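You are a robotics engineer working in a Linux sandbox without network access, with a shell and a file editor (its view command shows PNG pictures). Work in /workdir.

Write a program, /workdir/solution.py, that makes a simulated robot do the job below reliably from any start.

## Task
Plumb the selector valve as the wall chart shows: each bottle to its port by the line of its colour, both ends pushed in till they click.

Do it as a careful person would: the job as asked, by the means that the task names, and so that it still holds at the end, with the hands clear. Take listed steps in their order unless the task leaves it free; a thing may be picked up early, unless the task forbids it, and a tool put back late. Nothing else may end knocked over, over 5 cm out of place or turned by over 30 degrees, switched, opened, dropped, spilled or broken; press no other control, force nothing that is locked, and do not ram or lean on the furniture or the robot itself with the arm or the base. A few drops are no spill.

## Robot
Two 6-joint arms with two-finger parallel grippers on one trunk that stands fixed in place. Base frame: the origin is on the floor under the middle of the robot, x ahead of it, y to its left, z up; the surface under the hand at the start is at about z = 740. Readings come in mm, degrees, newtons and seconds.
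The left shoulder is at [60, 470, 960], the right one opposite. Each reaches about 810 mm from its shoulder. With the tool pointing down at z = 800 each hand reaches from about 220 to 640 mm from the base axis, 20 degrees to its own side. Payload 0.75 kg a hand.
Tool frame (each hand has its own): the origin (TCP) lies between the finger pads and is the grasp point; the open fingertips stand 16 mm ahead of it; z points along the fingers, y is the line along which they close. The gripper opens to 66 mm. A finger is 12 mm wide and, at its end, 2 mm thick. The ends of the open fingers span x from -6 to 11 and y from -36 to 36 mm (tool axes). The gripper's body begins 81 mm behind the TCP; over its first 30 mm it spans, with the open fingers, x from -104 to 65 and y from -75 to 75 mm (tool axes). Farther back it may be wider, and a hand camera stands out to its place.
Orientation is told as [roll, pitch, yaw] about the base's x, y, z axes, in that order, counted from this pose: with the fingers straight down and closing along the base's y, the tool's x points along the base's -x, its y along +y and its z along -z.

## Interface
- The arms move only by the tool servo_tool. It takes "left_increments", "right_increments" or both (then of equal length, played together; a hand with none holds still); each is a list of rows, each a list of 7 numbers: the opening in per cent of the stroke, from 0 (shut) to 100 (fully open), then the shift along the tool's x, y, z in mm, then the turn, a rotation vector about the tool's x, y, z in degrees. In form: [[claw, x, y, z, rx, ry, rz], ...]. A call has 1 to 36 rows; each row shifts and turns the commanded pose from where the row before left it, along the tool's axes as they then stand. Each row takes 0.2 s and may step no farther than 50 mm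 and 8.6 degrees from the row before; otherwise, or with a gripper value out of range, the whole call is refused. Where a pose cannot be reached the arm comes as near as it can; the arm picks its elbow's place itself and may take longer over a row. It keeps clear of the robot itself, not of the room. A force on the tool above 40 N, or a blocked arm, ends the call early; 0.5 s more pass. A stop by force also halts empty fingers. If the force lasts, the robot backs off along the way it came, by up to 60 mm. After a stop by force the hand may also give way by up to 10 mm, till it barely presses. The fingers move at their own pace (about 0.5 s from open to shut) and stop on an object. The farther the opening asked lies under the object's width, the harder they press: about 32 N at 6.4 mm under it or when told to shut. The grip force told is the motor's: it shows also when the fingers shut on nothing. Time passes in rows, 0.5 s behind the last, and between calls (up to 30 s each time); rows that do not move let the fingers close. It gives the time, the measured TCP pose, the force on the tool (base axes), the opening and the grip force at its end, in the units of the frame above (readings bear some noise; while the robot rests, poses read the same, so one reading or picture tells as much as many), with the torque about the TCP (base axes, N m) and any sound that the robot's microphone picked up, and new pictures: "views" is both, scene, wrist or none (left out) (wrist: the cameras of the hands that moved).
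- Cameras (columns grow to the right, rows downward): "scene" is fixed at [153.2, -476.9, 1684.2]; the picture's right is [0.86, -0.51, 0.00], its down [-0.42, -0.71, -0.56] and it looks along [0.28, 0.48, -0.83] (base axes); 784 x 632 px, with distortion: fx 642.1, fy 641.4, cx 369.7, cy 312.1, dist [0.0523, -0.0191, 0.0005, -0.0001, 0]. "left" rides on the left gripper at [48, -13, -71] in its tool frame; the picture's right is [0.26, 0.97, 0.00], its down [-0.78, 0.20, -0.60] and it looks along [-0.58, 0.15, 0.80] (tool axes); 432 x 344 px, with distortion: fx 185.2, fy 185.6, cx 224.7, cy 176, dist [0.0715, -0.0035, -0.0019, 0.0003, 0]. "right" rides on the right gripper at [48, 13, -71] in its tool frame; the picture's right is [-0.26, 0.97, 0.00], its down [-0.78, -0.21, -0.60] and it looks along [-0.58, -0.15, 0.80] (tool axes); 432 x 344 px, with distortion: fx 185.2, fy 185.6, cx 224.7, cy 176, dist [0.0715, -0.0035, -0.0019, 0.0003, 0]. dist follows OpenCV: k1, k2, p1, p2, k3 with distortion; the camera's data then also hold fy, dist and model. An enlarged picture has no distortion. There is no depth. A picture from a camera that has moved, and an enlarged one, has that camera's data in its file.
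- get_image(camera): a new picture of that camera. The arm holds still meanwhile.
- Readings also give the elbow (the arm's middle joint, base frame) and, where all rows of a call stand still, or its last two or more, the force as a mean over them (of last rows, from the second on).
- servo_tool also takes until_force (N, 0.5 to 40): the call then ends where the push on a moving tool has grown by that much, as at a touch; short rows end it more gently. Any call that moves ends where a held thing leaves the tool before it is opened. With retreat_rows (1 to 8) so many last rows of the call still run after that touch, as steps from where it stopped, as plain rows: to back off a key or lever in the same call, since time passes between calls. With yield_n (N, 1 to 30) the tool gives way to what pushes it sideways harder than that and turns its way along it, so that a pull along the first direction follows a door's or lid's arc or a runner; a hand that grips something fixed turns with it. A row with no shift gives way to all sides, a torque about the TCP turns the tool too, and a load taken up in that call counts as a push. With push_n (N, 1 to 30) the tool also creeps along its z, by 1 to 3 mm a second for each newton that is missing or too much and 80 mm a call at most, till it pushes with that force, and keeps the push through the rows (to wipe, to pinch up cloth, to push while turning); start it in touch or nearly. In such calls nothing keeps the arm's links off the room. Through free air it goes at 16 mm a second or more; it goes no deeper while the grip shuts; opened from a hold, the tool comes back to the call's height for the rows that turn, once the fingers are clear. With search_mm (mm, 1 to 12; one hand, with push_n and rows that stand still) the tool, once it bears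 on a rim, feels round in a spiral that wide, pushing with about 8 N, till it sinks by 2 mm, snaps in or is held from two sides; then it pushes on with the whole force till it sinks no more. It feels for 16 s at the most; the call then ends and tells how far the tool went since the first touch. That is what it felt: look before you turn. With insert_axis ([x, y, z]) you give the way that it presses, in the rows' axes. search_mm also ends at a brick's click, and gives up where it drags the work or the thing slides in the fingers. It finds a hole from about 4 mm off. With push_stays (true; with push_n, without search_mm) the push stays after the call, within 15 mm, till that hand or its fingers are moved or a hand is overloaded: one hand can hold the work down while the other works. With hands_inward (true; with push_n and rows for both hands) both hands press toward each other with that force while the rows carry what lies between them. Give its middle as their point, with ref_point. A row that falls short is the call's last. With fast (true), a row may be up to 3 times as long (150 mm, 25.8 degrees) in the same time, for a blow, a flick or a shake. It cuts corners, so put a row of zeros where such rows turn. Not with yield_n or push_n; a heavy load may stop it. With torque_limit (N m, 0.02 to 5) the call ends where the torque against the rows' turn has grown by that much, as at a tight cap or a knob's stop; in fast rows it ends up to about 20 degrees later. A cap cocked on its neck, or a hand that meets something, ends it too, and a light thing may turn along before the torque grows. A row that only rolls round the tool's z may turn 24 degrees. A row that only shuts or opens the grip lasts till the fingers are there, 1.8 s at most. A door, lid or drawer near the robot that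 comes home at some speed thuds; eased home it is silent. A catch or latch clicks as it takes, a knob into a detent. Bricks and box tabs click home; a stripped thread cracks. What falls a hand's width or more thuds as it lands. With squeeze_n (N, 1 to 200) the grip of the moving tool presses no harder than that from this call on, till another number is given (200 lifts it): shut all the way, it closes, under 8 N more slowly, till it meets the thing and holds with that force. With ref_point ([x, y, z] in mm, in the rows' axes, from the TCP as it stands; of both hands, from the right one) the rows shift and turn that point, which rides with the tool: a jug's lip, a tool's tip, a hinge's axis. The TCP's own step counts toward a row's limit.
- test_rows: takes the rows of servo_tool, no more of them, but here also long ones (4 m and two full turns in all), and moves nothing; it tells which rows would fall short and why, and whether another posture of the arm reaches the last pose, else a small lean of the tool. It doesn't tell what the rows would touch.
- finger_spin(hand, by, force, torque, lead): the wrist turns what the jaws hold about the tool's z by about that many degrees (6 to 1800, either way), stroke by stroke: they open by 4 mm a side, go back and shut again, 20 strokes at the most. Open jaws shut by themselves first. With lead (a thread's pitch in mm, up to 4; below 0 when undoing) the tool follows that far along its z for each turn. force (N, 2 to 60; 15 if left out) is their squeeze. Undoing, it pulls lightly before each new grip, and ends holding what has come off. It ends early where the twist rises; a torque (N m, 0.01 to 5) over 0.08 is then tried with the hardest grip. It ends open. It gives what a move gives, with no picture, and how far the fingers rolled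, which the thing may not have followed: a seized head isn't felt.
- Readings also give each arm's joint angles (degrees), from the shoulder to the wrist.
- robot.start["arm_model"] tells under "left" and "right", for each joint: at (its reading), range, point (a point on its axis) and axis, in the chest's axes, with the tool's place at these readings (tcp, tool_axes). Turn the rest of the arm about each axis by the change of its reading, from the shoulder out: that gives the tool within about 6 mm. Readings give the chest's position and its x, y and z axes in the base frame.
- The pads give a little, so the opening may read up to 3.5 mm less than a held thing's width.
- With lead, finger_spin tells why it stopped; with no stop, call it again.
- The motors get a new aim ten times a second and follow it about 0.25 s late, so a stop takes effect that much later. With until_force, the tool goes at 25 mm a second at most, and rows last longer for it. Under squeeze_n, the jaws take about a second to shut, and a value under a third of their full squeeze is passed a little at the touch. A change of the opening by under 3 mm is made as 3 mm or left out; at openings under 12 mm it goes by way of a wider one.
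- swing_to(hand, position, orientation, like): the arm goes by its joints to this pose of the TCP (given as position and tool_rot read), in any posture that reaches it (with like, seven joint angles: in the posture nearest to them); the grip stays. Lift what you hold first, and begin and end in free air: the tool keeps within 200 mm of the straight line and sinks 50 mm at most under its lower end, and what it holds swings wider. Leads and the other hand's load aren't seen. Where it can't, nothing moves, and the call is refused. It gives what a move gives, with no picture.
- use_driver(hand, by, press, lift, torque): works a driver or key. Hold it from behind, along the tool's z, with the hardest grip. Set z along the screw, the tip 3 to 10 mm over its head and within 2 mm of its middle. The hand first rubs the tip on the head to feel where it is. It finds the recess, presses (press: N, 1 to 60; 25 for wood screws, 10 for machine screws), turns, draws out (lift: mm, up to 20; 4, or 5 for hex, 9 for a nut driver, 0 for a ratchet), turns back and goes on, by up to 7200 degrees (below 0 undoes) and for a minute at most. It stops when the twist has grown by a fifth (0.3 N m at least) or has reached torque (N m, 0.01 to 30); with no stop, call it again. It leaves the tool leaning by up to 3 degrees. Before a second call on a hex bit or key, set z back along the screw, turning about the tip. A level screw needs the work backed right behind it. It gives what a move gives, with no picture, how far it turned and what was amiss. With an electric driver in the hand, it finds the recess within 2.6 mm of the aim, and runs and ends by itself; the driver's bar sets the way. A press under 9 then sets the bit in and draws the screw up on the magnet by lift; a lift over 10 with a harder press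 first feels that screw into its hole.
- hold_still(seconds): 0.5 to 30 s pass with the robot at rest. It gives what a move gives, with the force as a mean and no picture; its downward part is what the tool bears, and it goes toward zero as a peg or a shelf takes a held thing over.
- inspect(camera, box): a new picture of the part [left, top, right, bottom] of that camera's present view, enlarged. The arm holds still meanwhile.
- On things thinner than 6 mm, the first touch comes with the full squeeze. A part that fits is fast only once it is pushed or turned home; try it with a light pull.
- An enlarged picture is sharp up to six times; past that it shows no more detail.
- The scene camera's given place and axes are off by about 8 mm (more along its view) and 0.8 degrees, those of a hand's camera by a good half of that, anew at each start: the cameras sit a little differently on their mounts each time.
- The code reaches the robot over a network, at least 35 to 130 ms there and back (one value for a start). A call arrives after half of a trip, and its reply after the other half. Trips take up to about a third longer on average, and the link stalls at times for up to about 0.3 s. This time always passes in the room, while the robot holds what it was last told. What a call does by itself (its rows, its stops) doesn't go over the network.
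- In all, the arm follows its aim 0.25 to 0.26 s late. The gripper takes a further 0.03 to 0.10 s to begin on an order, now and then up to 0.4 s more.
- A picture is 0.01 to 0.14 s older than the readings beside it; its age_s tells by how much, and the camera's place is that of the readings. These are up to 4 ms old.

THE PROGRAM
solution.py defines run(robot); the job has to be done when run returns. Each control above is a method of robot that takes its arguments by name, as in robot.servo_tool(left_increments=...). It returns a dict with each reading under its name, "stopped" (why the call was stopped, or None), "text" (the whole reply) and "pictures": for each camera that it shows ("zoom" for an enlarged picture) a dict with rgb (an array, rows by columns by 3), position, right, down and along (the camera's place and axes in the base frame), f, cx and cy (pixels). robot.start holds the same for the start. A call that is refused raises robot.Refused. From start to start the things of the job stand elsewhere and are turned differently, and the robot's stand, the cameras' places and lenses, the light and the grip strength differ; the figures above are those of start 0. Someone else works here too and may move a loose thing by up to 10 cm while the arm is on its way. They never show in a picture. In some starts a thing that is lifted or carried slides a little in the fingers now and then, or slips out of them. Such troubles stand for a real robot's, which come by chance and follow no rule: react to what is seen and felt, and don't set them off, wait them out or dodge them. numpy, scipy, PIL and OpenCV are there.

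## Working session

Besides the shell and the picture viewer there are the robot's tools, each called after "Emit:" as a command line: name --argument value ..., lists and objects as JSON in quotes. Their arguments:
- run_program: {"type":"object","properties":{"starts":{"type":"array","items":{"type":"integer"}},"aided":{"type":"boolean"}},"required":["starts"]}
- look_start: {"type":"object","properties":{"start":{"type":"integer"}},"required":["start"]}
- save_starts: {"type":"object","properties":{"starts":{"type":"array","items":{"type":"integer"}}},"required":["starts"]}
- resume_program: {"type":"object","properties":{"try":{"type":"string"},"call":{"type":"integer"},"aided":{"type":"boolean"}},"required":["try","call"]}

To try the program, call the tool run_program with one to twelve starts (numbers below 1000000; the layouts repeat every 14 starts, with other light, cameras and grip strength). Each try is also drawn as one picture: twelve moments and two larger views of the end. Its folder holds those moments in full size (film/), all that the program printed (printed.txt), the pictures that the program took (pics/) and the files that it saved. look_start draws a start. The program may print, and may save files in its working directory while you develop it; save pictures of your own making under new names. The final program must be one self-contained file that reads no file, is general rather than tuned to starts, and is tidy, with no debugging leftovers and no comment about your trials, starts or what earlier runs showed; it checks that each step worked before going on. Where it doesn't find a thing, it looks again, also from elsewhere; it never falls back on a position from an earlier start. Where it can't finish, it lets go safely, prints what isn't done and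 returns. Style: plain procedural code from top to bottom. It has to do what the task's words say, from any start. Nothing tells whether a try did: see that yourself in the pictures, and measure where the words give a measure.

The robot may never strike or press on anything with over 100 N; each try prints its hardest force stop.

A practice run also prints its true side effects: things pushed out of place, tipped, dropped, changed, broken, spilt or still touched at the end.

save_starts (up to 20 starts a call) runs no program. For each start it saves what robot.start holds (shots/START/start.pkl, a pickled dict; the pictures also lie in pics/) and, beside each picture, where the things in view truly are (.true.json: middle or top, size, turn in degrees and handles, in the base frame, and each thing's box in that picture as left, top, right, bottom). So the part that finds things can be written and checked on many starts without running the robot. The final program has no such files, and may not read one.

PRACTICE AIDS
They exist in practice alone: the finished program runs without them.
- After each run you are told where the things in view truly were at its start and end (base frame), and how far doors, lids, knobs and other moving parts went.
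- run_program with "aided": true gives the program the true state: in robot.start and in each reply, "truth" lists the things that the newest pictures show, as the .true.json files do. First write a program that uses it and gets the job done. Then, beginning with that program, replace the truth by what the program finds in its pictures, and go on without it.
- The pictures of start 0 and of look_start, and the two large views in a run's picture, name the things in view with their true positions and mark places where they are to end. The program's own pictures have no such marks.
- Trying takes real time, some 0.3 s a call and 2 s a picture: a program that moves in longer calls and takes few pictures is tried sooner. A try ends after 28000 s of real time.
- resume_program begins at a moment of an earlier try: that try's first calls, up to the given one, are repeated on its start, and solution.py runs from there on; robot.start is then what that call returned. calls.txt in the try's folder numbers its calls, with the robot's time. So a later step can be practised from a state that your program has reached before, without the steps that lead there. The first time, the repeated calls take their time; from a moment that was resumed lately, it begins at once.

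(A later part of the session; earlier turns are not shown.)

```bash
cd /workdir && python build.py; sed -n 1,520p final.py
```

```text
unused globals {'run'}
undefined in call {'arguments'}
undefined in worked {'arguments'}
1567 lines; longest 124 ; over 130: 0 ; over 120: 10
"""Plumb the selector valve as the wall chart shows.

The robot reads the chart, then looks at the bottle station and the valve from several sides, which also shows
the errors of each arm's readings.  Line by line, the left hand takes the station's end and the right hand the
valve's end; each aims its plug by its own camera, pushes it in till it clicks and sees that it stands home.

Units are mm, degrees and newtons.  A pose is a pair (position, axes); the axes are the columns of a matrix.
"""
from itertools import permutations, product
from types import SimpleNamespace

import cv2
import numpy as np
from scipy.optimize import least_squares
from scipy.spatial.transform import Rotation

HANDS = ("left", "right")
SIDE = {"left": 1.0, "right": -1.0}
UP = np.array([0.0, 0.0, 1.0])
TOOL_DOWN = np.diag([-1.0, 1.0, -1.0])
TABLE = 740.0
TIP = np.array([9.0, 0.0, 15.5])        # tool frame: midway between the fingertip corners that face the camera
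FINGER_SLANT = 0.41                     # of a finger's edge that faces the camera, x over z
PEEPHOLE = np.array([0.0, 0.0, -12.0])  # the middle of the gap through which the camera looks over a held plug
JOINTS = [0, 1, 3, 4, 5, 6]

# How far friction and weight let each joint trail its command, turning down and turning up.
PLAY = np.array([[-0.12, -1.8, -0.7, -0.18, -0.1, -0.15], [0.2, -0.25, 0.05, 0.12, 0.28, 0.18]])
STIFFNESS = np.array([2.4, 2.8, 3.0, 1.7, 1.7, 0.5])                        # N m for each degree that a joint trails
ERROR_SPREAD = np.array([1.0, 1.5, 1.5, 2.5, 2.5, 2.5, 0.7, 0.7, 0.7])      # of joint readings and the camera's turn

# Edges of one half of a gripper that is a little open, and points on both halves, in its tool frame.
OUTLINE = (((-6, 16, 16), (-28, 36, -55)), ((11, 16, 16), (28, 36, -55)), ((-22, 0, -78), (-22, 75, -78)),
           ((22, 0, -78), (22, 75, -78)), ((-22, 75, -106), (22, 75, -106)), ((-48, 22, -96), (-85, 22, -96)),
           ((-106, 22, -124), (-106, 22, -143)), ((72, 0, -74), (72, 35, -74)), ((-35, 35, -140), (-35, 35, -200)))
HULL = np.concatenate([np.linspace(a, b, 5) * [1, side, 1] for side in (-1, 1) for a, b in OUTLINE])
BULK = HULL[HULL[:, 2] < -30]           # the same without the ends of the fingers
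STAND = (-500, -700, 0), (190, 700, 840)        # a box round the robot's stand, with a margin

HUES = {"red": 0.0, "yellow": 44.0, "green": 133.0, "blue": 222.0, "purple": 270.0}

# A plug's frame lies in the middle of its eight-sided body, with x along the pin.
PLUG_RADIUS = 6.5
PLUG_HALF = 13.0
PIN_END = 23.0
COLLAR_END = -23.0
HOME = -7.8                             # how far out from the face the end of a pin is that has clicked in
PLUG_BOX = np.array(list(product((COLLAR_END - 6, PIN_END), (-7, 7), (-7, 7))))

# A face's frame lies in the middle of its row of sockets: x to the right, y up, z out towards the robot.
# Over each socket is a mark: a coloured label on the bottle station, a number on the valve.
FACE_OF = {"left": "station", "right": "valve"}
SOCKET_HEIGHT = 40.0
FACES = {"station": dict(width=270.0, pitch=50.0, mark_size=(46.0, 16.0),
                         boxes=[((-135, -40, -100), (135, 39, 0)), ((-125, 39, -75), (125, 135, -26))]),
         "valve": dict(width=240.0, pitch=43.1, mark_size=(17.6, 24.0),
                       boxes=[((-120, -40, -100), (120, 53, 0)), ((-25, 53, -75), (25, 76, -25))])}
MARK_PLACE = {**{colour: (0.0, 24.0) for colour in HUES},
              1: (-0.1, 26.6), 2: (-0.1, 27.4), 3: (0.7, 27.9), 4: (0.8, 27.6), 5: (-0.2, 28.4)}

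# How far a face may be from where it is thought to be, along and about the base's axes.
FACE_UNKNOWN = np.array([100, 100, 100, 3, 3, 30.0])
FACE_MOVED = np.array([100, 100, 1.5, 0.3, 0.3, 30])
FACE_KNOWN = np.array([2, 2, 2, 0.3, 0.3, 0.3])

DIGITS = """
..###... .+####.. ..####.. ....##+. .######.
.####... .######. .######. ...####. .######.
.+.##... .#+..##. .##..##+ ..+####. .##.....
...##... .....##. .....##. ..##+##. .##+#+..
...##... ....##+. ...###+. .##.+##. .######.
...##... ...###.. ...####. +#+.+##. .#+..##+
...##... ..##+... .....##+ ######## .....+#+
...##... .##+.... +##..+#+ ######## +#+..##+
.++####. +######. .######. ....+##. .######.
+######+ .######+ ..####+. .....#+. ..####..
"""
GLYPHS = np.array([[[".+#".index(c) / 2 for c in word] for word in row.split()]
                   for row in DIGITS.strip().splitlines()], np.float32).transpose(1, 0, 2)


class Trouble(Exception):
    """A step did not work."""


# ---------------------------------------------------------------- geometry

def turn(vector):
    return Rotation.from_rotvec(vector, degrees=True).as_matrix()


def turn_vector(matrix):
    return Rotation.from_matrix(matrix).as_rotvec(degrees=True)


def unit(vector):
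    return vector / np.linalg.norm(vector)


def heading(vector):
    return np.degrees(np.arctan2(vector[1], vector[0]))


def swing(start, end):
    """The shortest turn that takes one direction into another."""
    axis = np.cross(unit(start), unit(end))
    sine = max(np.linalg.norm(axis), 1e-9)
    return turn(axis / sine * np.degrees(np.arctan2(sine, unit(start) @ unit(end))))


def tool_axes(yaw, tilt, lean=0.0):
    """Fingers tilted forward along a heading, the hand leaning sideways about that heading."""
    return turn([0, 0, yaw]) @ turn([lean, 0, 0]) @ turn([0, -tilt, 0]) @ TOOL_DOWN


def chain(outer, inner):
    return outer[0] + outer[1] @ inner[0], outer[1] @ inner[1]


def inverse(pose):
    return -pose[1].T @ pose[0], pose[1].T


def placed(pose, points):
    return pose[0] + np.asarray(points, float) @ pose[1].T


# ---------------------------------------------------------------- arm model

def forward(arm, angles):
    """The tool's pose at these joint angles, its Jacobian and the joints' places."""
    shift, axes, lines = np.zeros(3), np.eye(3), []
    for point, axis, change in zip(arm.points, arm.axes, angles - arm.rest):
        lines.append((shift + axes @ point, axes @ axis))
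        step = cv2.Rodrigues(axis * np.radians(change))[0]
        shift, axes = shift + axes @ (point - step @ point), axes @ step
    pose = chain((shift, axes), arm.rest_pose)
    points, directions = np.array(lines).transpose(1, 0, 2)
    return pose, np.hstack([np.radians(np.cross(directions, pose[0] - points)), directions]).T, points


def solve(arm, pose, seed):
    """Joint angles near the seed that give the pose, or None."""
    angles = np.array(seed, float)
    for _ in range(40):
        at, jacobian, _ = forward(arm, angles)
        off = np.r_[pose[0] - at[0], turn_vector(pose[1] @ at[1].T)]
        if np.abs(off).max() < 0.005:
            return angles
        step = np.linalg.lstsq(jacobian, off, rcond=1e-6)[0]
        angles += step * min(1.0, 15.0 / max(np.abs(step).max(), 1e-9))
    return None


def new_arm(start, hand):
    """An arm's model and state.

    errors holds what its joint readings lack and how its camera is turned, aim is its commanded pose,
    and held is the pose of the plug between its fingers, in the tool frame.
    """
    model = start["arm_model"][hand]
    chest = np.array(start["chest position"])
    arm = SimpleNamespace(
        hand=hand, points=np.array(model["point"])[JOINTS] + chest,
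        axes=np.array([unit(np.array(model["axis"][j])) for j in JOINTS]),
        rest=np.array(model["at"])[JOINTS], limits=np.array(model["range"])[JOINTS],
        rest_pose=(np.array(model["tcp"]) + chest, Rotation.from_matrix(np.array(model["tool_axes"]).T).as_matrix()),
        errors=np.zeros(9), camera_shift=np.zeros(3), play=PLAY.copy(), claw=100.0,
        held=None, sightings=[], clutter=np.zeros((0, 3)))
    take_reading(arm, start)
    arm.aim = forward(arm, arm.angles)[0]
    arm.mount = chain(inverse(arm.aim), camera_pose(start["pictures"][hand]))
    return arm


def take_reading(arm, reply):
    """Keep an arm's readings.  The joint angles are worked out from the tool's pose, which is told more finely."""
    hand = arm.hand
    axes = Rotation.from_euler("xyz", reply[hand + "_tool_rot"], degrees=True).as_matrix() @ TOOL_DOWN
    rough = np.array(reply[hand + "_joint angles"])[JOINTS]
    fine = solve(arm, (np.array(reply[hand + "_position"]), axes), rough)
    arm.angles = rough if fine is None else fine
    arm.gap = reply[hand + "_finger_gap"]


def tool_pose(arm):
    return forward(arm, arm.angles + arm.errors[:6])[0]


def eye_pose(arm, angles, errors):
    """The pose of a hand's camera.  Its turn is counted about the fingertips, whose place in its view is known."""
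    twist = turn(errors[6:])
    mount = TIP + twist @ (arm.mount[0] + arm.camera_shift - TIP), twist @ arm.mount[1]
    return chain(forward(arm, angles + errors[:6])[0], mount)


# ---------------------------------------------------------------- pictures

def camera_pose(picture):
    axes = np.array([picture["right"], picture["down"], picture["along"]], float).T
    return np.array(picture["position"], float), Rotation.from_matrix(axes).as_matrix()


def white_point(picture):
    """The colour cast of a camera, from the bright and nearly grey parts of a picture."""
    pixels = picture["rgb"].reshape(-1, 3).astype(np.float32)
    top = pixels.max(1)
    grey = (top - pixels.min(1) < 0.3 * top) & (top >= np.percentile(top, 60)) & (top < 250)
    if grey.sum() < 200:
        return np.ones(3, np.float32)
    return np.median(pixels[grey] / pixels[grey].mean(1, keepdims=True), axis=0)


def make_view(cell, camera, picture):
    """A colour-balanced picture with its lens and the best known pose of its camera."""
    view = SimpleNamespace(image=picture["rgb"].astype(np.float32) / cell.white[camera], pose=camera_pose(picture),
                           focal=np.array([picture["f"], picture.get("fy", picture["f"])]),
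                           centre=np.array([picture["cx"], picture["cy"]]),
                           dist=np.array(picture.get("dist", np.zeros(5)), float))
    if camera in HANDS:
        arm = cell.arms[camera]
        angles = solve(arm, chain(view.pose, inverse(arm.mount)), arm.angles)
        view.angles = arm.angles if angles is None else angles
        view.tool, view.gap = forward(arm, view.angles + arm.errors[:6])[0], arm.gap
        view.pose = eye_pose(arm, view.angles, arm.errors)
    return view


def project(view, points):
    local = (np.asarray(points, float) - view.pose[0]) @ view.pose[1]
    x, y = np.moveaxis(local[..., :2] / np.maximum(local[..., 2:], 1.0), -1, 0)
    k1, k2, p1, p2, k3 = view.dist
    r2 = np.minimum(x * x + y * y, 4.0)
    radial = 1 + r2 * (k1 + r2 * (k2 + r2 * k3))
    bent = np.stack([x * radial + 2 * p1 * x * y + p2 * (r2 + 2 * x * x),
                     y * radial + p1 * (r2 + 2 * y * y) + 2 * p2 * x * y], -1)
    return bent * view.focal + view.centre


def in_view(view, points):
    pixels = project(view, points)
    return np.all((pixels > 0) & (pixels < view.image.shape[1::-1]))


def rays(view, pixels):
    plain = (np.asarray(pixels, float).reshape(-1, 1, 2) - view.centre) / view.focal
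    flat = cv2.undistortPoints(plain, np.eye(3), view.dist).reshape(-1, 2)
    return np.c_[flat, np.ones(len(flat))] @ view.pose[1].T


def pixels_per_mm(view, point):
    return view.focal[0] / max((point - view.pose[0]) @ view.pose[1][:, 2], 20.0)


def flatten(view, frame, x_range, y_range, scale):
    """The picture as it lies on the x-y plane of a frame, and each new pixel's x and y there."""
    x, y = np.meshgrid(np.arange(*x_range, 1 / scale), np.arange(*y_range[::-1], -1 / scale))
    return sample(view.image, project(view, placed(frame, np.stack([x, y, 0 * x], -1)))), np.stack([x, y], -1)


def colour_mask(image, colour, least=0.42, window=5, fade=0.5):
    """Pixels of one line colour; the mask's edge lies where the colour has faded to that share."""
    hue, saturation, value = cv2.split(cv2.cvtColor(cv2.GaussianBlur(image, (0, 0), 0.7), cv2.COLOR_RGB2HSV))
    near = np.abs((hue - HUES[colour] + 180) % 360 - 180) < (15 if colour == "blue" else 22)
    chroma = np.where(near, saturation * value, 0).astype(np.float32)
    sure = near & (saturation > least) & (chroma > 18)
    peak = cv2.dilate(np.where(sure, chroma, 0).astype(np.float32), np.ones((window, window)))
    return ((peak > 0) & (chroma > fade * peak)).astype(np.uint8)


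def disc(radius):
    size = 2 * max(1, int(round(radius))) + 1
    return cv2.getStructuringElement(cv2.MORPH_ELLIPSE, (size, size))


def sample(image, pixels):
    """The image's values at a table of pixels; zero outside it."""
    return cv2.remap(image, pixels.astype(np.float32), None, cv2.INTER_LINEAR)


def peak_offset(score, row, column):
    """Where the top of a peak lies within its pixel, as (columns, rows)."""
    if not (0 < row < score.shape[0] - 1 and 0 < column < score.shape[1] - 1):
        return np.zeros(2)
    lines = score[row, column - 1:column + 2], score[row - 1:row + 2, column]
    return np.array([0.5 * (a - c) / min(a - 2 * b + c, -1e-9) for a, b, c in lines])


# ---------------------------------------------------------------- fingertips

def fingertip_shift(view, gap):
    """How far the camera sits from where it is said to be, seen from the two fingertip corners; or None."""
    scale = 6.0
    plane = chain(view.tool, (TIP, np.eye(3)))
    x, y = np.meshgrid(np.arange(-7, 3, 1 / scale), np.arange(5, -5, -1 / scale))
    corners = []
    for side in (-1, 1):
        image, grid = flatten(view, plane, (-19, 15), (side * gap / 2 - 16, side * gap / 2 + 16), scale)
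        darkness = 1 - np.clip(image.max(2) + np.ptp(image, axis=2), 0, 0.8 * np.percentile(image.max(2), 85)) / 255
        corner = (side * y > 0) & (x < -0.4 * np.maximum(side * y - 0.5, 0))
        shape = cv2.GaussianBlur(corner.astype(np.float32), (0, 0), 1.2)
        score = cv2.matchTemplate(darkness.astype(np.float32), shape, cv2.TM_CCOEFF_NORMED)
        row, column = np.unravel_index(score.argmax(), score.shape)
        if score[row, column] < 0.8:
            return None
        corners.append(grid[row, column] - [x[0, 0], y[0, 0]] + peak_offset(score, row, column) * [1, -1] / scale)
    apart = corners[1] - corners[0]
    if abs(apart[0]) > 2.0 or abs(apart[1] / gap - 1) > 0.15:
        return None
    camera = chain(inverse(view.tool), view.pose)[0]
    middle = TIP + np.r_[np.mean(corners, axis=0), 0]
    return TIP - camera - (middle - camera) * gap / apart[1]


def past_finger(view, points):
    """Which of these points a hand's camera sees when it has to look past a finger to see between the two."""
    eye, points = (placed(inverse(view.tool), places) - TIP for places in (view.pose[0], points))
    beside = abs(eye[1]) - view.gap / 2
    share = beside / np.maximum((eye[1] - points[:, 1]) * np.sign(eye[1]), 1e-3)
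    x, _, z = (eye + share[:, None] * (points - eye)).T
    return (beside < 0) | (share > 1.2) | (z * eye[0] > x * eye[2]) | (x > 0.5 + FINGER_SLANT * z)


# ---------------------------------------------------------------- plugs

def plug_model():
    """Points on a plug's edges as (place, direction, both normals) and on its skin as (place, normal, coloured)."""
    ahead = np.array([1.0, 0.0, 0.0])
    rims = (PLUG_HALF, PLUG_RADIUS), (-PLUG_HALF, PLUG_RADIUS), (-PLUG_HALF, 3.8), (COLLAR_END, 2.0)
    edges, skin = [], []
    for angle in range(0, 360, 45):
        flat, next_flat, last, corner = (turn([angle + more, 0, 0])[:, 2] for more in (0, 45, -22.5, 22.5))
        front, back, neck, tail = [[x * ahead + radius * side / np.cos(np.pi / 8) for side in (last, corner)]
                                   for x, radius in rims]
        cone = unit(flat - 0.18 * ahead)
        for (a, b), normals, count in ((front, (flat, ahead), 4), (back, (flat, -ahead), 4), (neck, (cone, cone), 3),
                                       (tail, (cone, cone), 2), ((front[1], back[1]), (flat, next_flat), 8)):
            edges += [[a + (b - a) * share, unit(b - a), *normals] for share in (np.arange(count) + 0.5) / count]
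        skin += [[x * ahead + radius * flat, flat, np.full(3, coloured)] for x, radius, coloured in
                 ((11, 6.5, 1), (4, 6.5, 1), (-4, 6.5, 1), (-11, 6.5, 1), (-16, 3.3, 0), (-20, 2.5, 0), (-27, 2, 1))]
    return np.array(edges).transpose(1, 0, 2), np.array(skin).transpose(1, 0, 2)


PLUG_EDGES, PLUG_SKIN = plug_model()


def tint(image, colour):
    """How surely each pixel shows a line's colour, from 0 to 1."""
    hue, saturation, value = cv2.split(cv2.cvtColor(cv2.GaussianBlur(image, (0, 0), 0.7), cv2.COLOR_RGB2HSV))
    off = np.abs((hue - HUES[colour] + 180) % 360 - 180)
    return np.clip((25 - off) / 10, 0, 1) * np.clip((saturation * value / (value + 10) - 0.12) / 0.2, 0, 1)


def fit_plug(view, colour, guess, spread, seed=0):
    """Fit a plug's edges and colours to a view by narrowing down a cloud of poses.

    spread tells how far the guess may be off: along the line of sight, then along and about the plug's axes.
    Gives the pose and how well it fits, from 0 to 2.
    """
    random = np.random.default_rng(seed)
    (edges, directions, normals, next_normals), (skin, skin_normals, coloured) = PLUG_EDGES, PLUG_SKIN
    brightness, colouring = np.sqrt(view.image + 4), tint(view.image, colour)
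    sight = np.r_[unit((guess[0] - view.pose[0]) @ guess[1]), 0, 0, 0] * spread[0]
    mean, cloud = np.zeros(6), np.diag(np.square(spread[1:])) + np.outer(sight, sight)
    weights = np.linalg.inv(cloud)
    for count, blur in zip([900] + [300] * 13, np.geomspace(1.0, 0.1, 14)):
        blur = max(blur * pixels_per_mm(view, guess[0]), 0.8)
        smooth = cv2.GaussianBlur(brightness, (0, 0), blur)
        pose = chain(guess, (mean[:3], turn(mean[3:])))
        eye = (view.pose[0] - pose[0]) @ pose[1]
        facing = np.maximum(((eye - edges) * normals).sum(1), ((eye - edges) * next_normals).sum(1))
        seen = (facing > 0.05 * np.linalg.norm(eye)) & past_finger(view, placed(pose, edges))
        lit = (((eye - skin) * skin_normals).sum(1) > 0.3 * np.hypot(*eye[1:])) & past_finger(view, placed(pose, skin))
        if min(seen.sum(), lit.sum()) < 10:
            return guess, 0.0
        starts, ends = (project(view, placed(pose, edges[seen] + length * directions[seen])) for length in (0, 0.1))
        u, v = np.hsplit((ends - starts) / (np.linalg.norm(ends - starts, axis=1, keepdims=True) + 1e-9), 2)
        trials = np.r_[[mean], random.multivariate_normal(mean, cloud, count)]
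        points = trials[:, None, :3] + np.r_[edges[seen], skin[lit]] @ turn(trials[:, 3:]).transpose(0, 2, 1)
        on_edges, on_skin = np.split(project(view, placed(guess, points)), [seen.sum()], axis=1)
        x, y = (sample(cv2.Sobel(smooth, cv2.CV_32F, dx, 1 - dx), on_edges) * blur / 8 for dx in (1, 0))
        sharp = np.maximum(np.linalg.norm(x * v - y * u, axis=-1) - np.linalg.norm(x * u + y * v, axis=-1), 0)
        shade = sample(cv2.GaussianBlur(colouring, (0, 0), blur), on_skin)
        quality = (sharp / (sharp + 0.15)).mean(1) + 1 - np.abs(shade - coloured[lit, 0]).mean(1)
        best = trials[np.argsort(0.005 * (trials @ weights * trials).sum(1) - quality)[:25]]
        step = best.mean(0) - mean
        mean, cloud = mean + step, 0.25 * cloud + 0.75 * (np.cov(best.T) + 0.5 * np.outer(step, step))
    return chain(guess, (mean[:3], turn(mean[3:]))), quality[0]


def best_fit(view, colour, guesses, spread):
    """The best of several fits, fitted once more from where it ended."""
    fits = [fit_plug(view, colour, guess, spread, seed) for seed, guess in enumerate(guesses)]
    fits.append(fit_plug(view, colour, max(fits, key=lambda fit: fit[1])[0], 0.4 * np.array(spread)))
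    return max(fits, key=lambda fit: fit[1])


def plug_guesses(view, colour, level):
    """Poses at which a plug of this colour seems to lie with its middle at that height, the likeliest first."""
    colouring = tint(view.image, colour)
    mask = cv2.morphologyEx((colouring > 0.6).astype(np.uint8), cv2.MORPH_CLOSE, np.ones((2, 2)))
    if not len(rows):
        return []
    depth = (level - view.pose[0][2]) / np.minimum(rays(view, np.c_[columns, rows])[:, 2], -1e-3)
    thickness = np.zeros(mask.shape, np.float32)
    thickness[rows, columns] = cv2.distanceTransform(mask, cv2.DIST_L2, 5)[rows, columns] * depth / view.focal[0]
    pattern = np.array([[x, y, 0.0, weight / len(xs) / len(ys)] for xs, ys, weight in (
        (range(-10, 11, 2), (-4, 0, 4), 2.0), (range(-10, 11, 4), (-12, 12), -1.0), ((-27, -30, -33), range(-3, 4), 1.5),
        ((-19, -21), (-1, 0, 1), -0.5), ((26, 29, 32), (-2, 0, 2), -0.5)) for x in xs for y in ys])
    turns = turn([[0, 0, yaw] for yaw in range(0, 360, 10)])
    guesses = []
    for row, column in np.argwhere((thickness > 4.0) & (thickness < 14) & (thickness == cv2.dilate(thickness, disc(4)))):
        ray = rays(view, [column, row])[0]
        if unit(ray)[2] > -0.25:
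            continue
        spot = view.pose[0] + ray * (level - view.pose[0][2]) / ray[2]
        poses = [(spot + shift * axes[:, 0], axes) for axes in turns for shift in (-8, -4, 0, 4, 8)]
        likeness = sample(colouring, project(view, [placed(pose, pattern[:, :3]) for pose in poses])) @ pattern[:, 3]
        guesses.append((likeness.max(), poses[likeness.argmax()]))
    apart = []
    for likeness, pose in sorted(guesses, key=lambda guess: -guess[0]):
        if likeness > 1.0 and all(np.linalg.norm(pose[0] - kept[0]) > 18 for kept in apart):
            apart.append(pose)
    return apart


# ---------------------------------------------------------------- the faces of the station and the valve

def face_axes(yaw):
    """The axes of an upright face whose sockets lead in along this heading."""
    return turn([0, 0, yaw]) @ np.array([[0.0, 0, -1], [-1, 0, 0], [0, 1, 0]])


def socket_place(kind, index):
    return np.array([(index - 2) * FACES[kind]["pitch"], 0.0, 0.0])


def mark_place(kind, index, name):
    return socket_place(kind, index) + [*MARK_PLACE[name], 0.0]


def digit_scores(mask):
    """How much an upright blob looks like each of the digits 1 to 5."""
    left, top, width, height = cv2.boundingRect(mask)
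    patch = cv2.getRectSubPix(mask.astype(np.float32), (max(int(0.8 * height), 2), height),
                              (left + (width - 1) / 2, top + (height - 1) / 2))
    small = cv2.resize(patch, (8, 10), interpolation=cv2.INTER_AREA)
    return np.array([cv2.matchTemplate(small, glyph, cv2.TM_CCOEFF_NORMED)[0, 0] for glyph in GLYPHS])


def print_mask(image, size):
    """Light print of about this size in pixels on a dark ground; the edge lies at half its contrast."""
    grey = cv2.GaussianBlur(image.min(2), (0, 0), 0.6)
    window = np.ones((int(size) | 1,) * 2)
    ground = cv2.morphologyEx(grey, cv2.MORPH_OPEN, window)
    peak = cv2.dilate(grey - ground, window)
    return ((peak > 0.6 * ground + 12) & (grey - ground > 0.5 * peak)).astype(np.uint8)


def mark_blobs(image, kind, size):
    """Blobs that may be marks, as (name, middle, filled mask, box)."""
    if kind == "station":
        masks = {colour: colour_mask(image, colour, 0.25, int(size / 2) | 3, 0.4) for colour in HUES}
        masks = {colour: cv2.morphologyEx(mask, cv2.MORPH_CLOSE, disc(size / 3)) for colour, mask in masks.items()}
    else:
        masks = {None: print_mask(image, size)}
    for name, mask in masks.items():
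        count, labels, stats, _ = cv2.connectedComponentsWithStats(mask)
        for label in range(1, count):
            left, top, width, height, area = stats[label]
            if area < 10 or max(width, height) < 0.6 * size:
                continue
            blob = np.pad((labels[top:top + height, left:left + width] == label).astype(np.uint8), height)
            if name:
                cv2.fillConvexPoly(blob, cv2.convexHull(cv2.findNonZero(blob)), 1)
            middle = cv2.findNonZero(blob)[:, 0].mean(0) + [left - height, top - height]
            yield name, middle, blob, (width, height)


def find_marks(image, grid, kind, scale, slack):
    """The whole marks in a flattened face, as (name, place)."""
    wide, high = FACES[kind]["mark_size"]
    marks = []
    for name, middle, blob, size in mark_blobs(image, kind, 10 * scale):
        width, height = np.array(size) / scale
        if name:
            filled = blob.sum() / scale ** 2 / wide / high
            whole = abs(width - wide) < 2 + slack * wide and abs(filled - 1) < 0.12 + 2 * slack
        else:
            scores = digit_scores(blob)
            name = int(scores.argmax()) + 1
            whole = (abs(height - high) < 1.5 + 1.5 * slack * high and abs(width - wide) < 3 + slack * high
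                     and scores.max() > 0.8 - 2 * slack)
        if whole:
            marks.append((name, grid[0, 0] + middle * [1, -1] / scale))
    return marks


def find_sockets(image, grid, kind, scale, close=False):
    """Round holes in a flattened face, as (likeness, place), the best first.

    From close by, the valve's glossy face mirrors the hand, so that only the thin light ring round a port stands out.
    """
    reach = int(5.5 * scale)
    radius = np.hypot(*np.mgrid[-reach:reach + 1, -reach:reach + 1]) / scale
    grey = cv2.GaussianBlur(image.mean(2), (0, 0), 0.25 * scale)
    radii, shades = (3.0, 3.8), (-1.0, -0.4) if kind == "station" else (-0.6, 1.0)
    if close and kind == "valve":
        grey, radii, shades = cv2.morphologyEx(grey, cv2.MORPH_TOPHAT, disc(scale)), (3.3, 4.0), (0.0, 4.0)
    shape = np.select([radius < limit for limit in radii], shades, 0).astype(np.float32)
    shape = cv2.GaussianBlur(shape, (0, 0), (0.2 if close else 0.45) * scale)
    distinct = cv2.matchTemplate(grey, shape, cv2.TM_CCOEFF) > 3 * scale ** 2
    score = cv2.matchTemplate(grey, shape, cv2.TM_CCOEFF_NORMED) * distinct
    tops = np.argwhere((score > (0.8 if kind == "station" else 0.6)) & (score == cv2.dilate(score, disc(3 * scale))))
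    found = [(score[row, column], grid[row + reach, column + reach] + peak_offset(score, row, column) * [1, -1] / scale)
             for row, column in tops]
    return sorted(found, key=lambda socket: -socket[0])
```

```bash
cd /workdir && sed -n 520,1040p final.py
```

```text
def match_face(kind, names, marks, sockets, slack):
    """The largest set of (model place, seen place) that agree on one shift, turn and scale of a flattened face."""
    named = [(complex(*mark_place(kind, names.index(name), name)[:2]), complex(*at)) for name, at in marks if name in names]
    holes = [(complex(*socket_place(kind, index)[:2]), complex(*at)) for index in range(5) for at in sockets]
    pairs = np.array(named + holes)
    best, most = [], 0
    for (model, seen), (other_model, other_seen) in product(named, pairs):
        if abs(other_model - model) < 20:
            continue
        factor = (other_seen - seen) / (other_model - model)
        if abs(factor - 1) > 0.05 + slack:
            continue
        reach = pairs[:, 0] - model
        off = np.abs(seen + factor * reach - pairs[:, 1]) / (1.5 + slack * (10 + 0.1 * np.abs(reach)))
        chosen = {pairs[i, 0]: i for i in np.argsort(-off) if off[i] < 1}
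        if len(chosen) - off[list(chosen.values())].mean() > most:
            best, most = pairs[list(chosen.values())], len(chosen) - off[list(chosen.values())].mean()
    return [np.array([[place.real, place.imag, 0.0] for place in pair]) for pair in best]


def fit_face(view, kind, names, guess, spread):
    """The pose of a face as this view shows it, with the points that tell it and their pixels; or None.

    names are its marks from left to right.  spread tells how far the guess may be off, along and about the
    base's axes; the more of the pose is open, the more points it takes.
    """
    scale, face = 3.0, guess
    half = FACES[kind]["width"] / 2
    upright = face_axes(heading(-guess[1][:, 2]))
    near, any_height = spread[0] < 10, spread[2] > 10
    for slack in (0.03, 0.0) if near else (0.2, 0.06, 0.0):
        margin = 10 + 200 * slack
        image, grid = flatten(view, face, (-half - margin, half + margin), (-margin, 40 + margin), scale)
        sockets = [at for _, at in find_sockets(image, grid, kind, scale)[:10]]
        pairs = match_face(kind, names, find_marks(image, grid, kind, scale, slack), sockets, slack)
        if len(pairs) < (3 if near else 4):
            return None
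        models, places = np.array(pairs).transpose(1, 0, 2)
        seen = project(view, placed(face, places))
        noise = max(0.15 * pixels_per_mm(view, face[0]), 0.2)

        def moved(change):
            return guess[0] + change[:3], turn(change[3:]) @ upright

        def residuals(change):
            return np.r_[(project(view, placed(moved(change), models)) - seen).ravel() / noise, change / spread]

        fit = least_squares(residuals, least_squares(residuals, np.zeros(6)).x, loss="soft_l1")
        face = moved(fit.x)
    good = np.abs(fit.fun[:-6]).reshape(-1, 2).max(1) < 3
    if good.sum() < (3 if near else 4) or not near and np.ptp(models[good, 0]) < 80:
        return None
    if any_height and (good.sum() < 5 or (models[good, 1] == 0).sum() < 2):
        return None
    return face, models[good], seen[good]


def calibrate(arm, face):
    """Find the arm's errors and the face's pose that explain all its sightings of that face."""
    yaw = heading(-face[1][:, 2])
    scales = [pixels_per_mm(view, face[0]) for view, _, _ in arm.sightings]

    def moved(change):
        return face[0] + change[9:12], face_axes(yaw + change[12])

    def residuals(change):
        errors = arm.errors + change[:9]
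        parts = [errors / ERROR_SPREAD]
        for (view, models, seen), scale in zip(arm.sightings, scales):
            view.pose = eye_pose(arm, view.angles, errors)
            off = (project(view, placed(moved(change), models)) - seen) / scale
            parts += [off.mean(0) / 0.6, (off - off.mean(0)).ravel() / 0.25]
        return np.concatenate(parts)

    fit = least_squares(residuals, np.zeros(13), loss="soft_l1", f_scale=2.0)
    arm.errors = arm.errors + fit.x[:9]
    return moved(fit.x), np.sqrt(np.mean(fit.fun ** 2))


def face_guesses(view, kind, names):
    """Rows of evenly spaced marks at the right height, as (names from left to right, pose), the best first."""
    blobs = [(name, middle) for name, middle, _, size in mark_blobs(view.image, kind, 7) if max(size) < 110]
    if len(blobs) < 3:
        return []
    pixels = np.array([middle for _, middle in blobs])
    directions = rays(view, pixels)
    pitch = FACES[kind]["pitch"]
    rise = MARK_PLACE["red" if kind == "station" else 3][1]
    drop = view.pose[0][2] - TABLE - SOCKET_HEIGHT - rise
    spots = directions / np.maximum(-directions[:, 2:], 1e-3)
    guesses = []
    for a, b in permutations(np.nonzero(directions[:, 2] < -0.15)[0], 2):
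        along = spots[b] - spots[a]
        for first, last in ((0, 4), (0, 3), (1, 4), (0, 2), (2, 4))[:5 if names else 1]:
            depth = (last - first) * pitch / np.linalg.norm(along)
            if abs(depth - drop) > 20 + 0.25 * drop or abs(heading(along) + 90) > 60:
                continue
            row = view.pose[0] + depth * spots[a] + np.outer(np.arange(5) - first, unit(along) * pitch)
            apart = np.linalg.norm(project(view, row)[:, None] - pixels, axis=2) / pixels_per_mm(view, row[2])
            hits = apart.min(1) < 13
            seen = [blobs[i][0] for i in apart.argmin(1)] if kind == "station" else [1, 2, 3, 4, 5]
            if names:
                hits &= [found == name for found, name in zip(seen, names)]
            if hits.sum() >= 3 if names else hits.all() and len(set(seen)) == 5:
                guesses.append((hits.sum() - abs(depth - drop) / 50, names or seen,
                                (row[2] - rise * UP, face_axes(heading(along) + 90))))
    return [guess[1:] for guess in sorted(guesses, key=lambda guess: -guess[0])]


# ---------------------------------------------------------------- the wall chart

def chart_badges(view):
    """The number badge at the right end of each coloured line of the chart, as colour: (digit scores, place)."""
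    wall = np.array([750.0, 0.0, 0.0]), face_axes(0.0)
    image, grid = flatten(view, wall, (-750, 750), (TABLE + 60, 1500), 1.0)
    badges = {}
    for colour in HUES:
        mask = cv2.morphologyEx(colour_mask(image, colour, 0.2, 5, 0.4), cv2.MORPH_CLOSE, np.ones((3, 9)))
        _, labels, stats, _ = cv2.connectedComponentsWithStats(mask)
        for label in np.nonzero(stats[1:, 2] > 150)[0] + 1:
            left, _, width, _, _ = stats[label]
            right, reach = left + width, int(0.13 * width)
            row = int(np.nonzero(labels[:, right - 10:right] == label)[0].mean())
            patch = image[max(row - reach, 0):row + reach, right - reach:right + 2 * reach]
            for _, middle, blob, (_, height) in mark_blobs(patch, "valve", 0.04 * width):
                if abs(middle[1] - reach) < 0.3 * height and 0.06 < height / width < 0.13:
                    scores = digit_scores(blob)
                    if colour not in badges or scores.max() > badges[colour][0].max():
                        badges[colour] = scores, placed(wall, [*grid[row, right - 1], 0.0])
    return badges


def chart_ports(badges):
    """The port of each colour, if the badges show five different numbers beyond doubt."""
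    ports = {colour: int(scores.argmax()) + 1 for colour, (scores, _) in badges.items()
             if scores.max() > max(0.7, np.sort(scores)[-2] + 0.08)}
    return ports if len(set(ports.values())) == len(HUES) else None


# ---------------------------------------------------------------- moving

def steps_needed(start, end, step):
    return int(np.ceil(max(np.linalg.norm(end[0] - start[0]) / step,
                           np.linalg.norm(turn_vector(end[1] @ start[1].T)) / min(5.5, step / 2), 1)))


def between(start, end, count):
    """Evenly spaced poses that lead straight from one pose to another."""
    rotation = turn_vector(end[1] @ start[1].T)
    return [(start[0] + (end[0] - start[0]) * share, turn(rotation * share) @ start[1])
            for share in np.arange(1, count + 1) / count]


def call(cell, control, **arguments):
    """Use one of the robot's moving controls, and keep what it reads and hears."""
    try:
        reply = getattr(cell.robot, control)(**arguments)
    except cell.robot.Refused as refusal:
        raise Trouble(f"a move was refused: {refusal}")
    for arm in cell.arms.values():
        take_reading(arm, reply)
    cell.heard += str(reply.get("heard") or "")
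    return reply


def drive(cell, commands, fast=False):
    """Send commanded poses for one or both hands as rows; gives why they were not all reached, or None."""
    reach = 3 if fast else 1
    for first in range(0, max(map(len, commands.values())), 36):
        rows = {}
        for hand, poses in commands.items():
            arm = cell.arms[hand]
            rows[hand + "_increments"] = []
            for pose in poses[first:first + 36]:
                shift, axes = chain(inverse(arm.aim), pose)
                step = np.r_[shift, turn_vector(axes)]
                step /= max(np.linalg.norm(step[:3]) / (49 * reach), np.linalg.norm(step[3:]) / (8.5 * reach), 1.0)
                rows[hand + "_increments"].append([arm.claw, *step.tolist()])
                arm.aim = chain(arm.aim, (step[:3], turn(step[3:])))
        reply = call(cell, "servo_tool", **rows, fast=fast)
        if reply["stopped"] or "out of reach" in reply["text"]:
            for arm in (cell.arms[hand] for hand in commands):
                arm.aim = forward(arm, arm.angles + play_at(arm, arm.angles).mean(0))[0]
            return reply["stopped"] or "out of reach"
    return None


def lag_of(arm):
    """How far each joint trails its command."""
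    commanded = solve(arm, arm.aim, arm.angles)
    return np.zeros(6) if commanded is None else commanded - arm.angles


def play_at(arm, angles):
    """How far the joints trail when turning down and up; the shoulder trails the more the farther it is lowered."""
    return arm.play - np.outer([0.022, 0.0], [0, angles[1], 0, 0, 0, 0])


def commands_for(arm, poses):
    """Commands that lead the tool through these poses although each joint trails, and the joints' last steps."""
    angles, commands = arm.angles, []
    lag = np.clip(lag_of(arm), *(play_at(arm, angles) + [[-0.6], [0.6]]))
    for pose in poses:
        wanted = solve(arm, pose, angles + arm.errors[:6])
        if wanted is None:
            raise Trouble(f"the {arm.hand} hand cannot reach {np.round(pose[0])}")
        change, angles = wanted - arm.errors[:6] - angles, wanted - arm.errors[:6]
        down, up = play_at(arm, angles)
        needed = np.where(change > 0, np.maximum(lag, up), np.minimum(lag, down))
        lag = lag + np.clip(np.abs(change) * len(poses) / [0.08, 0.12, 0.12, 0.25, 0.25, 0.4], 0, 1) ** 2 * (needed - lag)
        commands.append(forward(arm, angles + lag)[0])
    return commands, change


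def move(cell, goals, step=25.0):
    """Move one or both hands straight to their goals, and learn from it how far the joints trail."""
    arms = [cell.arms[hand] for hand in goals]
    count = max(steps_needed(tool_pose(arm), goals[arm.hand], step) for arm in arms)
    plans = {arm.hand: commands_for(arm, between(tool_pose(arm), goals[arm.hand], count)) for arm in arms}
    hindrance = drive(cell, {hand: commands + 2 * commands[-1:] for hand, (commands, _) in plans.items()})
    if hindrance:
        raise Trouble(f"a move ended early: {hindrance}")
    for arm in arms:
        if miss(tool_pose(arm), goals[arm.hand])[0] > 22:
            raise Trouble(f"something holds the {arm.hand} hand back")
        change, surplus = plans[arm.hand][1], lag_of(arm) - play_at(arm, arm.angles)
        learnt = arm.play + 0.25 * surplus * [change < -0.15, change > 0.15]
        arm.play = np.clip(learnt, PLAY - 0.6, PLAY + 0.6)


def swing_to(cell, hand, pose):
    """Go to a pose by the joints, after which the arm's command is known exactly."""
    arm = cell.arms[hand]
    angles = usual_angles(arm, pose)
    angles = angles + play_at(arm, angles).mean(0)
    aim = forward(arm, angles)[0]
    orientation = Rotation.from_matrix(aim[1] @ TOOL_DOWN).as_euler("xyz", degrees=True)
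    call(cell, "swing_to", hand=hand, position=aim[0].tolist(), orientation=orientation.tolist(),
         like=np.insert(angles, 2, 0.0).tolist())
    arm.aim = aim


def miss(pose, goal):
    """How far a pose is from a goal, in mm and in degrees."""
    return np.linalg.norm(goal[0] - pose[0]), np.linalg.norm(turn_vector(goal[1] @ pose[1].T))


def settle(cell, hand, goal, within, step=15.0):
    """Bring a hand to a pose, correcting by its readings."""
    for _ in range(6):
        distance, angle = miss(tool_pose(cell.arms[hand]), goal)
        if distance < within and angle < 0.5 + 0.5 * within:
            return
        move(cell, {hand: goal}, step)


def pressing(arm, pose, force):
    """The command for a pose close by, with each joint wound up by its share of a force on the work."""
    wanted = solve(arm, pose, arm.angles + arm.errors[:6])
    if wanted is None:
        raise Trouble(f"the {arm.hand} hand cannot reach {np.round(pose[0])}")
    wind_up = np.degrees(force @ forward(arm, wanted)[1][:3]) / 1000 / STIFFNESS
    wanted = wanted - arm.errors[:6]
    down, up = play_at(arm, wanted)
    way = np.clip((wanted - arm.angles) / [0.04, 0.04, 0.06, 0.1, 0.1, 0.2], -1, 1)
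    return forward(arm, wanted + (up + down) / 2 + way * (up - down) / 2 + wind_up)[0]


def press(cell, hand, pose, force):
    arm = cell.arms[hand]
    command = pressing(arm, pose, force)
    return drive(cell, {hand: between(arm.aim, command, max(2, steps_needed(arm.aim, command, 15))) + [command]})


def set_claw(cell, hand, claw):
    arm = cell.arms[hand]
    arm.claw = claw
    drive(cell, {hand: [arm.aim] * 4})


def box_distance(points, low, high):
    """How far the nearest of these points is from a box; below zero inside it."""
    beyond = np.maximum(np.subtract(low, points), np.subtract(points, high))
    return (np.linalg.norm(np.maximum(beyond, 0), axis=1) + np.minimum(beyond.max(1), 0)).min()


def clearance(cell, points):
    """How far the nearest of these points is from the station and the valve."""
    return min((box_distance(placed(inverse(face), points), *box) for hand, face in cell.faces.items()
                for box in FACES[FACE_OF[hand]]["boxes"]), default=np.inf)


def room(cell, pose):
    """How far a gripper is from the station, the valve and the robot's own stand."""
    return min(clearance(cell, placed(pose, HULL)), box_distance(placed(pose, BULK), *STAND))


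def usual_angles(arm, pose):
    """What the joints read at a pose in the arm's usual posture, or None."""
    angles = solve(arm, pose, [45, 35, 80, 0, 60, 45 + SIDE[arm.hand] * heading(-pose[1][:, 0])])
    return None if angles is None else angles - arm.errors[:6]


def freedom(arm, pose):
    """How many degrees the joints keep from their limits and from awkward postures; below zero out of reach."""
    angles = usual_angles(arm, pose)
    if angles is None:
        return -90.0
    to_limits = min((angles - arm.limits[:, 0]).min(), (arm.limits[:, 1] - angles).min())
    return min(to_limits, angles[2] - 15, 2 * (angles[4] - 10), angles[5] + 55)


def ease(cell, hand, pose):
    """The lesser of a pose's room in mm and its joints' freedom in degrees."""
    return min(room(cell, pose), freedom(cell.arms[hand], pose))


def route(cell, hand, goal, detour):
    """The stops of a hand's way to a goal with this detour, or None where that way is not clear."""
    start = tool_pose(cell.arms[hand])
    needed = min(20.0, room(cell, start) - 3, room(cell, goal) - 3)
    stops = [(start[0] + detour, start[1]), (goal[0] + detour, goal[1]), goal] if any(detour) else [goal]
    poses = [pose for a, b in zip([start] + stops, stops) for pose in between(a, b, steps_needed(a, b, 20))]
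    return stops if all(room(cell, pose) > needed and freedom(cell.arms[hand], pose) > 0 for pose in poses) else None


def travel(cell, goals, step=25.0):
    """Move one or both hands to their goals, round whatever is in the way."""
    for detour in ((0, 0, 0), (0, 0, 40), (-30, 0, 15), (30, 0, 30), (-60, 0, 30), (0, 0, 90), (-100, 0, 50)):
        routes = [route(cell, hand, goal, detour) for hand, goal in goals.items()]
        if all(routes):
            for stops in zip(*routes):
                move(cell, dict(zip(goals, stops)), step)
            return
    raise Trouble(f"there is no clear way for the {' and '.join(goals)} hand")


# ---------------------------------------------------------------- looking

def snap(cell, camera):
    return make_view(cell, camera, cell.robot.get_image(camera=camera)["pictures"][camera])


def zoom(cell, camera, points, margin=8.0):
    """An enlarged view of these points, with so many mm round them."""
    whole = SimpleNamespace(**vars(cell.lenses[camera]))
    if camera in HANDS:
        arm = cell.arms[camera]
        whole.pose = eye_pose(arm, arm.angles, arm.errors)
    pixels = project(whole, points)
    size = np.array(whole.image.shape[1::-1], float)
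    pad = margin * pixels_per_mm(whole, np.mean(points, axis=0))
    low, high = np.clip(pixels.min(0) - pad, 0, size), np.clip(pixels.max(0) + pad, 0, size)
    half = size / 2 * np.clip(((high - low) / size).max(), 1 / 6, 1)
    middle = np.clip((low + high) / 2, half, size - half)
    box = [int(round(value)) for value in (*(middle - half), *(middle + half))]
    return make_view(cell, camera, cell.robot.inspect(camera=camera, box=box)["pictures"]["zoom"])


def new_cell(robot):
    """All that is known of the robot and its work.  tried and seated hold the lines' ends as (hand, colour)."""
    pictures = robot.start["pictures"]
    cell = SimpleNamespace(robot=robot, arms={hand: new_arm(robot.start, hand) for hand in HANDS},
                           white={camera: white_point(picture) for camera, picture in pictures.items()},
                           faces={}, names={"right": [1, 2, 3, 4, 5]}, ports={}, seated=set(), tried=set(),
                           shoved=dict.fromkeys(HANDS, 0.0), heard="")
    cell.lenses = {camera: make_view(cell, camera, picture) for camera, picture in pictures.items()}
    return cell


# ---------------------------------------------------------------- getting to know the workplace

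# Where a hand looks for its face from, as x, y outwards, z and heading outwards.
SEARCHES = ((340, 150, 950, 0), (340, 220, 930, 0), (330, 80, 930, 0), (290, 150, 960, 15), (370, 150, 960, -15))
# Where it then looks at it from, as a place in the face's frame, heading, tilt and lean.
SURVEYS = ((0, 70, 130, 0, 20, 10), (-90, 75, 85, -10, 28, 0), (-80, 120, 75, 10, 32, 25),
           (90, 120, 120, -10, 18, 0), (90, 75, 85, 10, 28, 25), (0, 90, 70, 0, 35, -5))


def rest_pose(hand):
    return np.array([280.0, 260.0 * SIDE[hand], 940.0]), tool_axes(45.0 * SIDE[hand], 0.0)


def find_fingertips(cell, hand):
    """Learn where a hand's camera truly sits from the fingertips that it sees against the table."""
    arm = cell.arms[hand]
    for x, y, yaw in ((300, 150, 0), (330, 220, 30), (270, 120, -20), (340, 260, 0), (360, 130, 20)):
        move(cell, {hand: (np.array([x, y * SIDE[hand], 960.0]), tool_axes(yaw * SIDE[hand], 0.0))})
        corners = placed(tool_pose(arm), [TIP - [0, arm.gap / 2, 0], TIP + [0, arm.gap / 2, 0]])
        shift = fingertip_shift(zoom(cell, hand, corners, 18), arm.gap)
        if shift is not None:
            arm.camera_shift = arm.camera_shift + shift
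            return
    raise Trouble(f"the {hand} hand's camera does not show its fingertips")


def read_chart(cell):
    """The valve port that the wall chart gives for each colour."""
    for camera, y in (("scene", 0), ("right", 100), ("left", 100), ("right", 220), ("left", 220)):
        if camera in HANDS:
            move(cell, {camera: (np.array([360.0, y * SIDE[camera], 1030.0]), tool_axes(0.0, 45.0))})
        badges = chart_badges(snap(cell, camera))
        if badges:
            spots = np.array([spot for _, spot in badges.values()])
            closer = chart_badges(zoom(cell, camera, np.r_[spots, spots + [0, 250, 0]], 90))
            badges = dict(sorted([*badges.items(), *closer.items()], key=lambda item: item[1][0].max()))
        if camera in HANDS:
            move(cell, {camera: rest_pose(camera)})
        ports = chart_ports(badges)
        if ports:
            return ports
    raise Trouble("the wall chart cannot be read")


def face_view(cell, hand, face, margin):
    half = FACES[FACE_OF[hand]]["width"] / 2
    return zoom(cell, hand, placed(face, list(product((-half, half), (-8, 42), [0]))), margin)


def sight_face(cell, hand, names, guess):
    """Look closely at a hand's face; gives its pose and the sighting, or None."""
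    view = face_view(cell, hand, guess, 22)
    fit = fit_face(view, FACE_OF[hand], names, guess, FACE_UNKNOWN)
    view.image = None
    return fit and (fit[0], (view, *fit[1:]))


def search_face(cell, hand):
    """Find the station or the valve from afar, and the order of its marks."""
    kind = FACE_OF[hand]
    for x, y, z, yaw in SEARCHES:
        travel(cell, {hand: (np.array([x, y * SIDE[hand], z], float), tool_axes(yaw * SIDE[hand], 35.0))})
        ahead = [[x_ahead, y_ahead * SIDE[hand], TABLE + 50] for x_ahead in (430, 570) for y_ahead in (y - 150, y + 150)]
        for look in (lambda: snap(cell, hand), lambda: zoom(cell, hand, np.array(ahead, float))):
            for names, guess in face_guesses(look(), kind, cell.names.get(hand))[:3]:
                found = sight_face(cell, hand, names, guess)
                if found:
                    cell.names[hand] = names
                    return found
    raise Trouble(f"the {kind} is not to be seen")


def survey(cell, hand):
    """Look at a hand's face from several sides, to learn both its pose and the errors of that arm."""
    arm = cell.arms[hand]
    for _ in range(3):
        face, sighting = search_face(cell, hand)
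        arm.sightings = [sighting]
        cell.faces[hand], misfit = calibrate(arm, face)
        for right, up, out, yaw, tilt, lean in SURVEYS:
            face = cell.faces[hand]
            pose = placed(face, [right, up, out]), tool_axes(heading(-face[1][:, 2]) + yaw, tilt, -lean * SIDE[hand])
            if ease(cell, hand, pose) < 12:
                continue
            travel(cell, {hand: pose})
            found = sight_face(cell, hand, cell.names[hand], face)
            if found:
                arm.sightings.append(found[1])
                cell.faces[hand], misfit = calibrate(arm, face)
        if len(arm.sightings) >= 4 and misfit < 1.6:
            return
    raise Trouble(f"the views of the {FACE_OF[hand]} do not agree")


def keep_face(cell, hand, face):
    """Remember where on the table a face has been moved to."""
    cell.faces[hand] = np.r_[face[0][:2], cell.faces[hand][0][2]], face_axes(heading(-face[1][:, 2]))


def check_face(cell, hand):
    """A hand's face as it is seen from where the hand is, or None.  It may have been moved, so that pose is kept."""
    kind, names, known = FACE_OF[hand], cell.names[hand], cell.faces[hand]
    view = face_view(cell, hand, known, 12)
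    near, far = (fit_face(view, kind, names, known, spread) for spread in (FACE_KNOWN, FACE_MOVED))
    if not near and not far:
        for _, guess in face_guesses(snap(cell, hand), kind, names)[:3]:
            guess = np.r_[guess[0][:2], known[0][2]], guess[1]
            far = far or fit_face(face_view(cell, hand, guess, 22), kind, names, guess, FACE_MOVED)
    fit = far if far and (not near or len(far[1]) > len(near[1])) else near
    if not fit:
        return None
    if len(fit[1]) > 3:
        keep_face(cell, hand, fit[0])
    return fit[0][0], face_axes(heading(-fit[0][1][:, 2]))


def view_face(cell, hand):
    """Take an empty hand to one place after another from which it sees its whole face; yields the face as seen."""
    cell.arms[hand].claw = 100.0
    seen = False
    for right, up, out, tilt in ((0, 125, 70, 25), (-50, 135, 80, 25), (50, 135, 80, 25), (0, 110, 130, 25)):
        face = cell.faces[hand]
        poses = [(placed(face, [right, up, out]), tool_axes(heading(-face[1][:, 2]), tilt, -lean * SIDE[hand]))
                 for lean in (0, 12, 25)]
        pose = max(poses, key=lambda pose: min(ease(cell, hand, pose), 25.0))
        if ease(cell, hand, pose) > 12:
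            travel(cell, {hand: pose})
            face = check_face(cell, hand)
            if face:
                seen = True
                yield face
    if not seen:
        keep_face(cell, hand, search_face(cell, hand)[0])
        yield check_face(cell, hand) or cell.faces[hand]


# ---------------------------------------------------------------- finding plugs

# How far a plug may be from where it is thought to be: along the line of sight, then along and about its axes.
LYING_SPREAD = np.array([8, 4, 4, 2, 3, 3, 7.0])
HELD_SPREAD = np.array([2, 2.5, 0.7, 2.5, 2, 12, 1.5])
STANDING_SPREAD = np.array([1.0, 3.5, 0.7, 0.7, 15, 2, 2])
GOOD_FIT = 1.5
FAIR_FIT = 1.3                          # enough where the fingers or a socket tell that the plug is there

# Where a hand looks over the table from, as x, y outwards, z, heading outwards and tilt.
SCANS = ((300, 160, 950, 60, -30), (260, 260, 950, 0, -30), (340, 260, 950, 90, -30), (260, 180, 920, -30, -15),
         (340, 20, 960, 60, -30), (420, 140, 960, 90, -30), (300, 80, 920, 0, -15))
```

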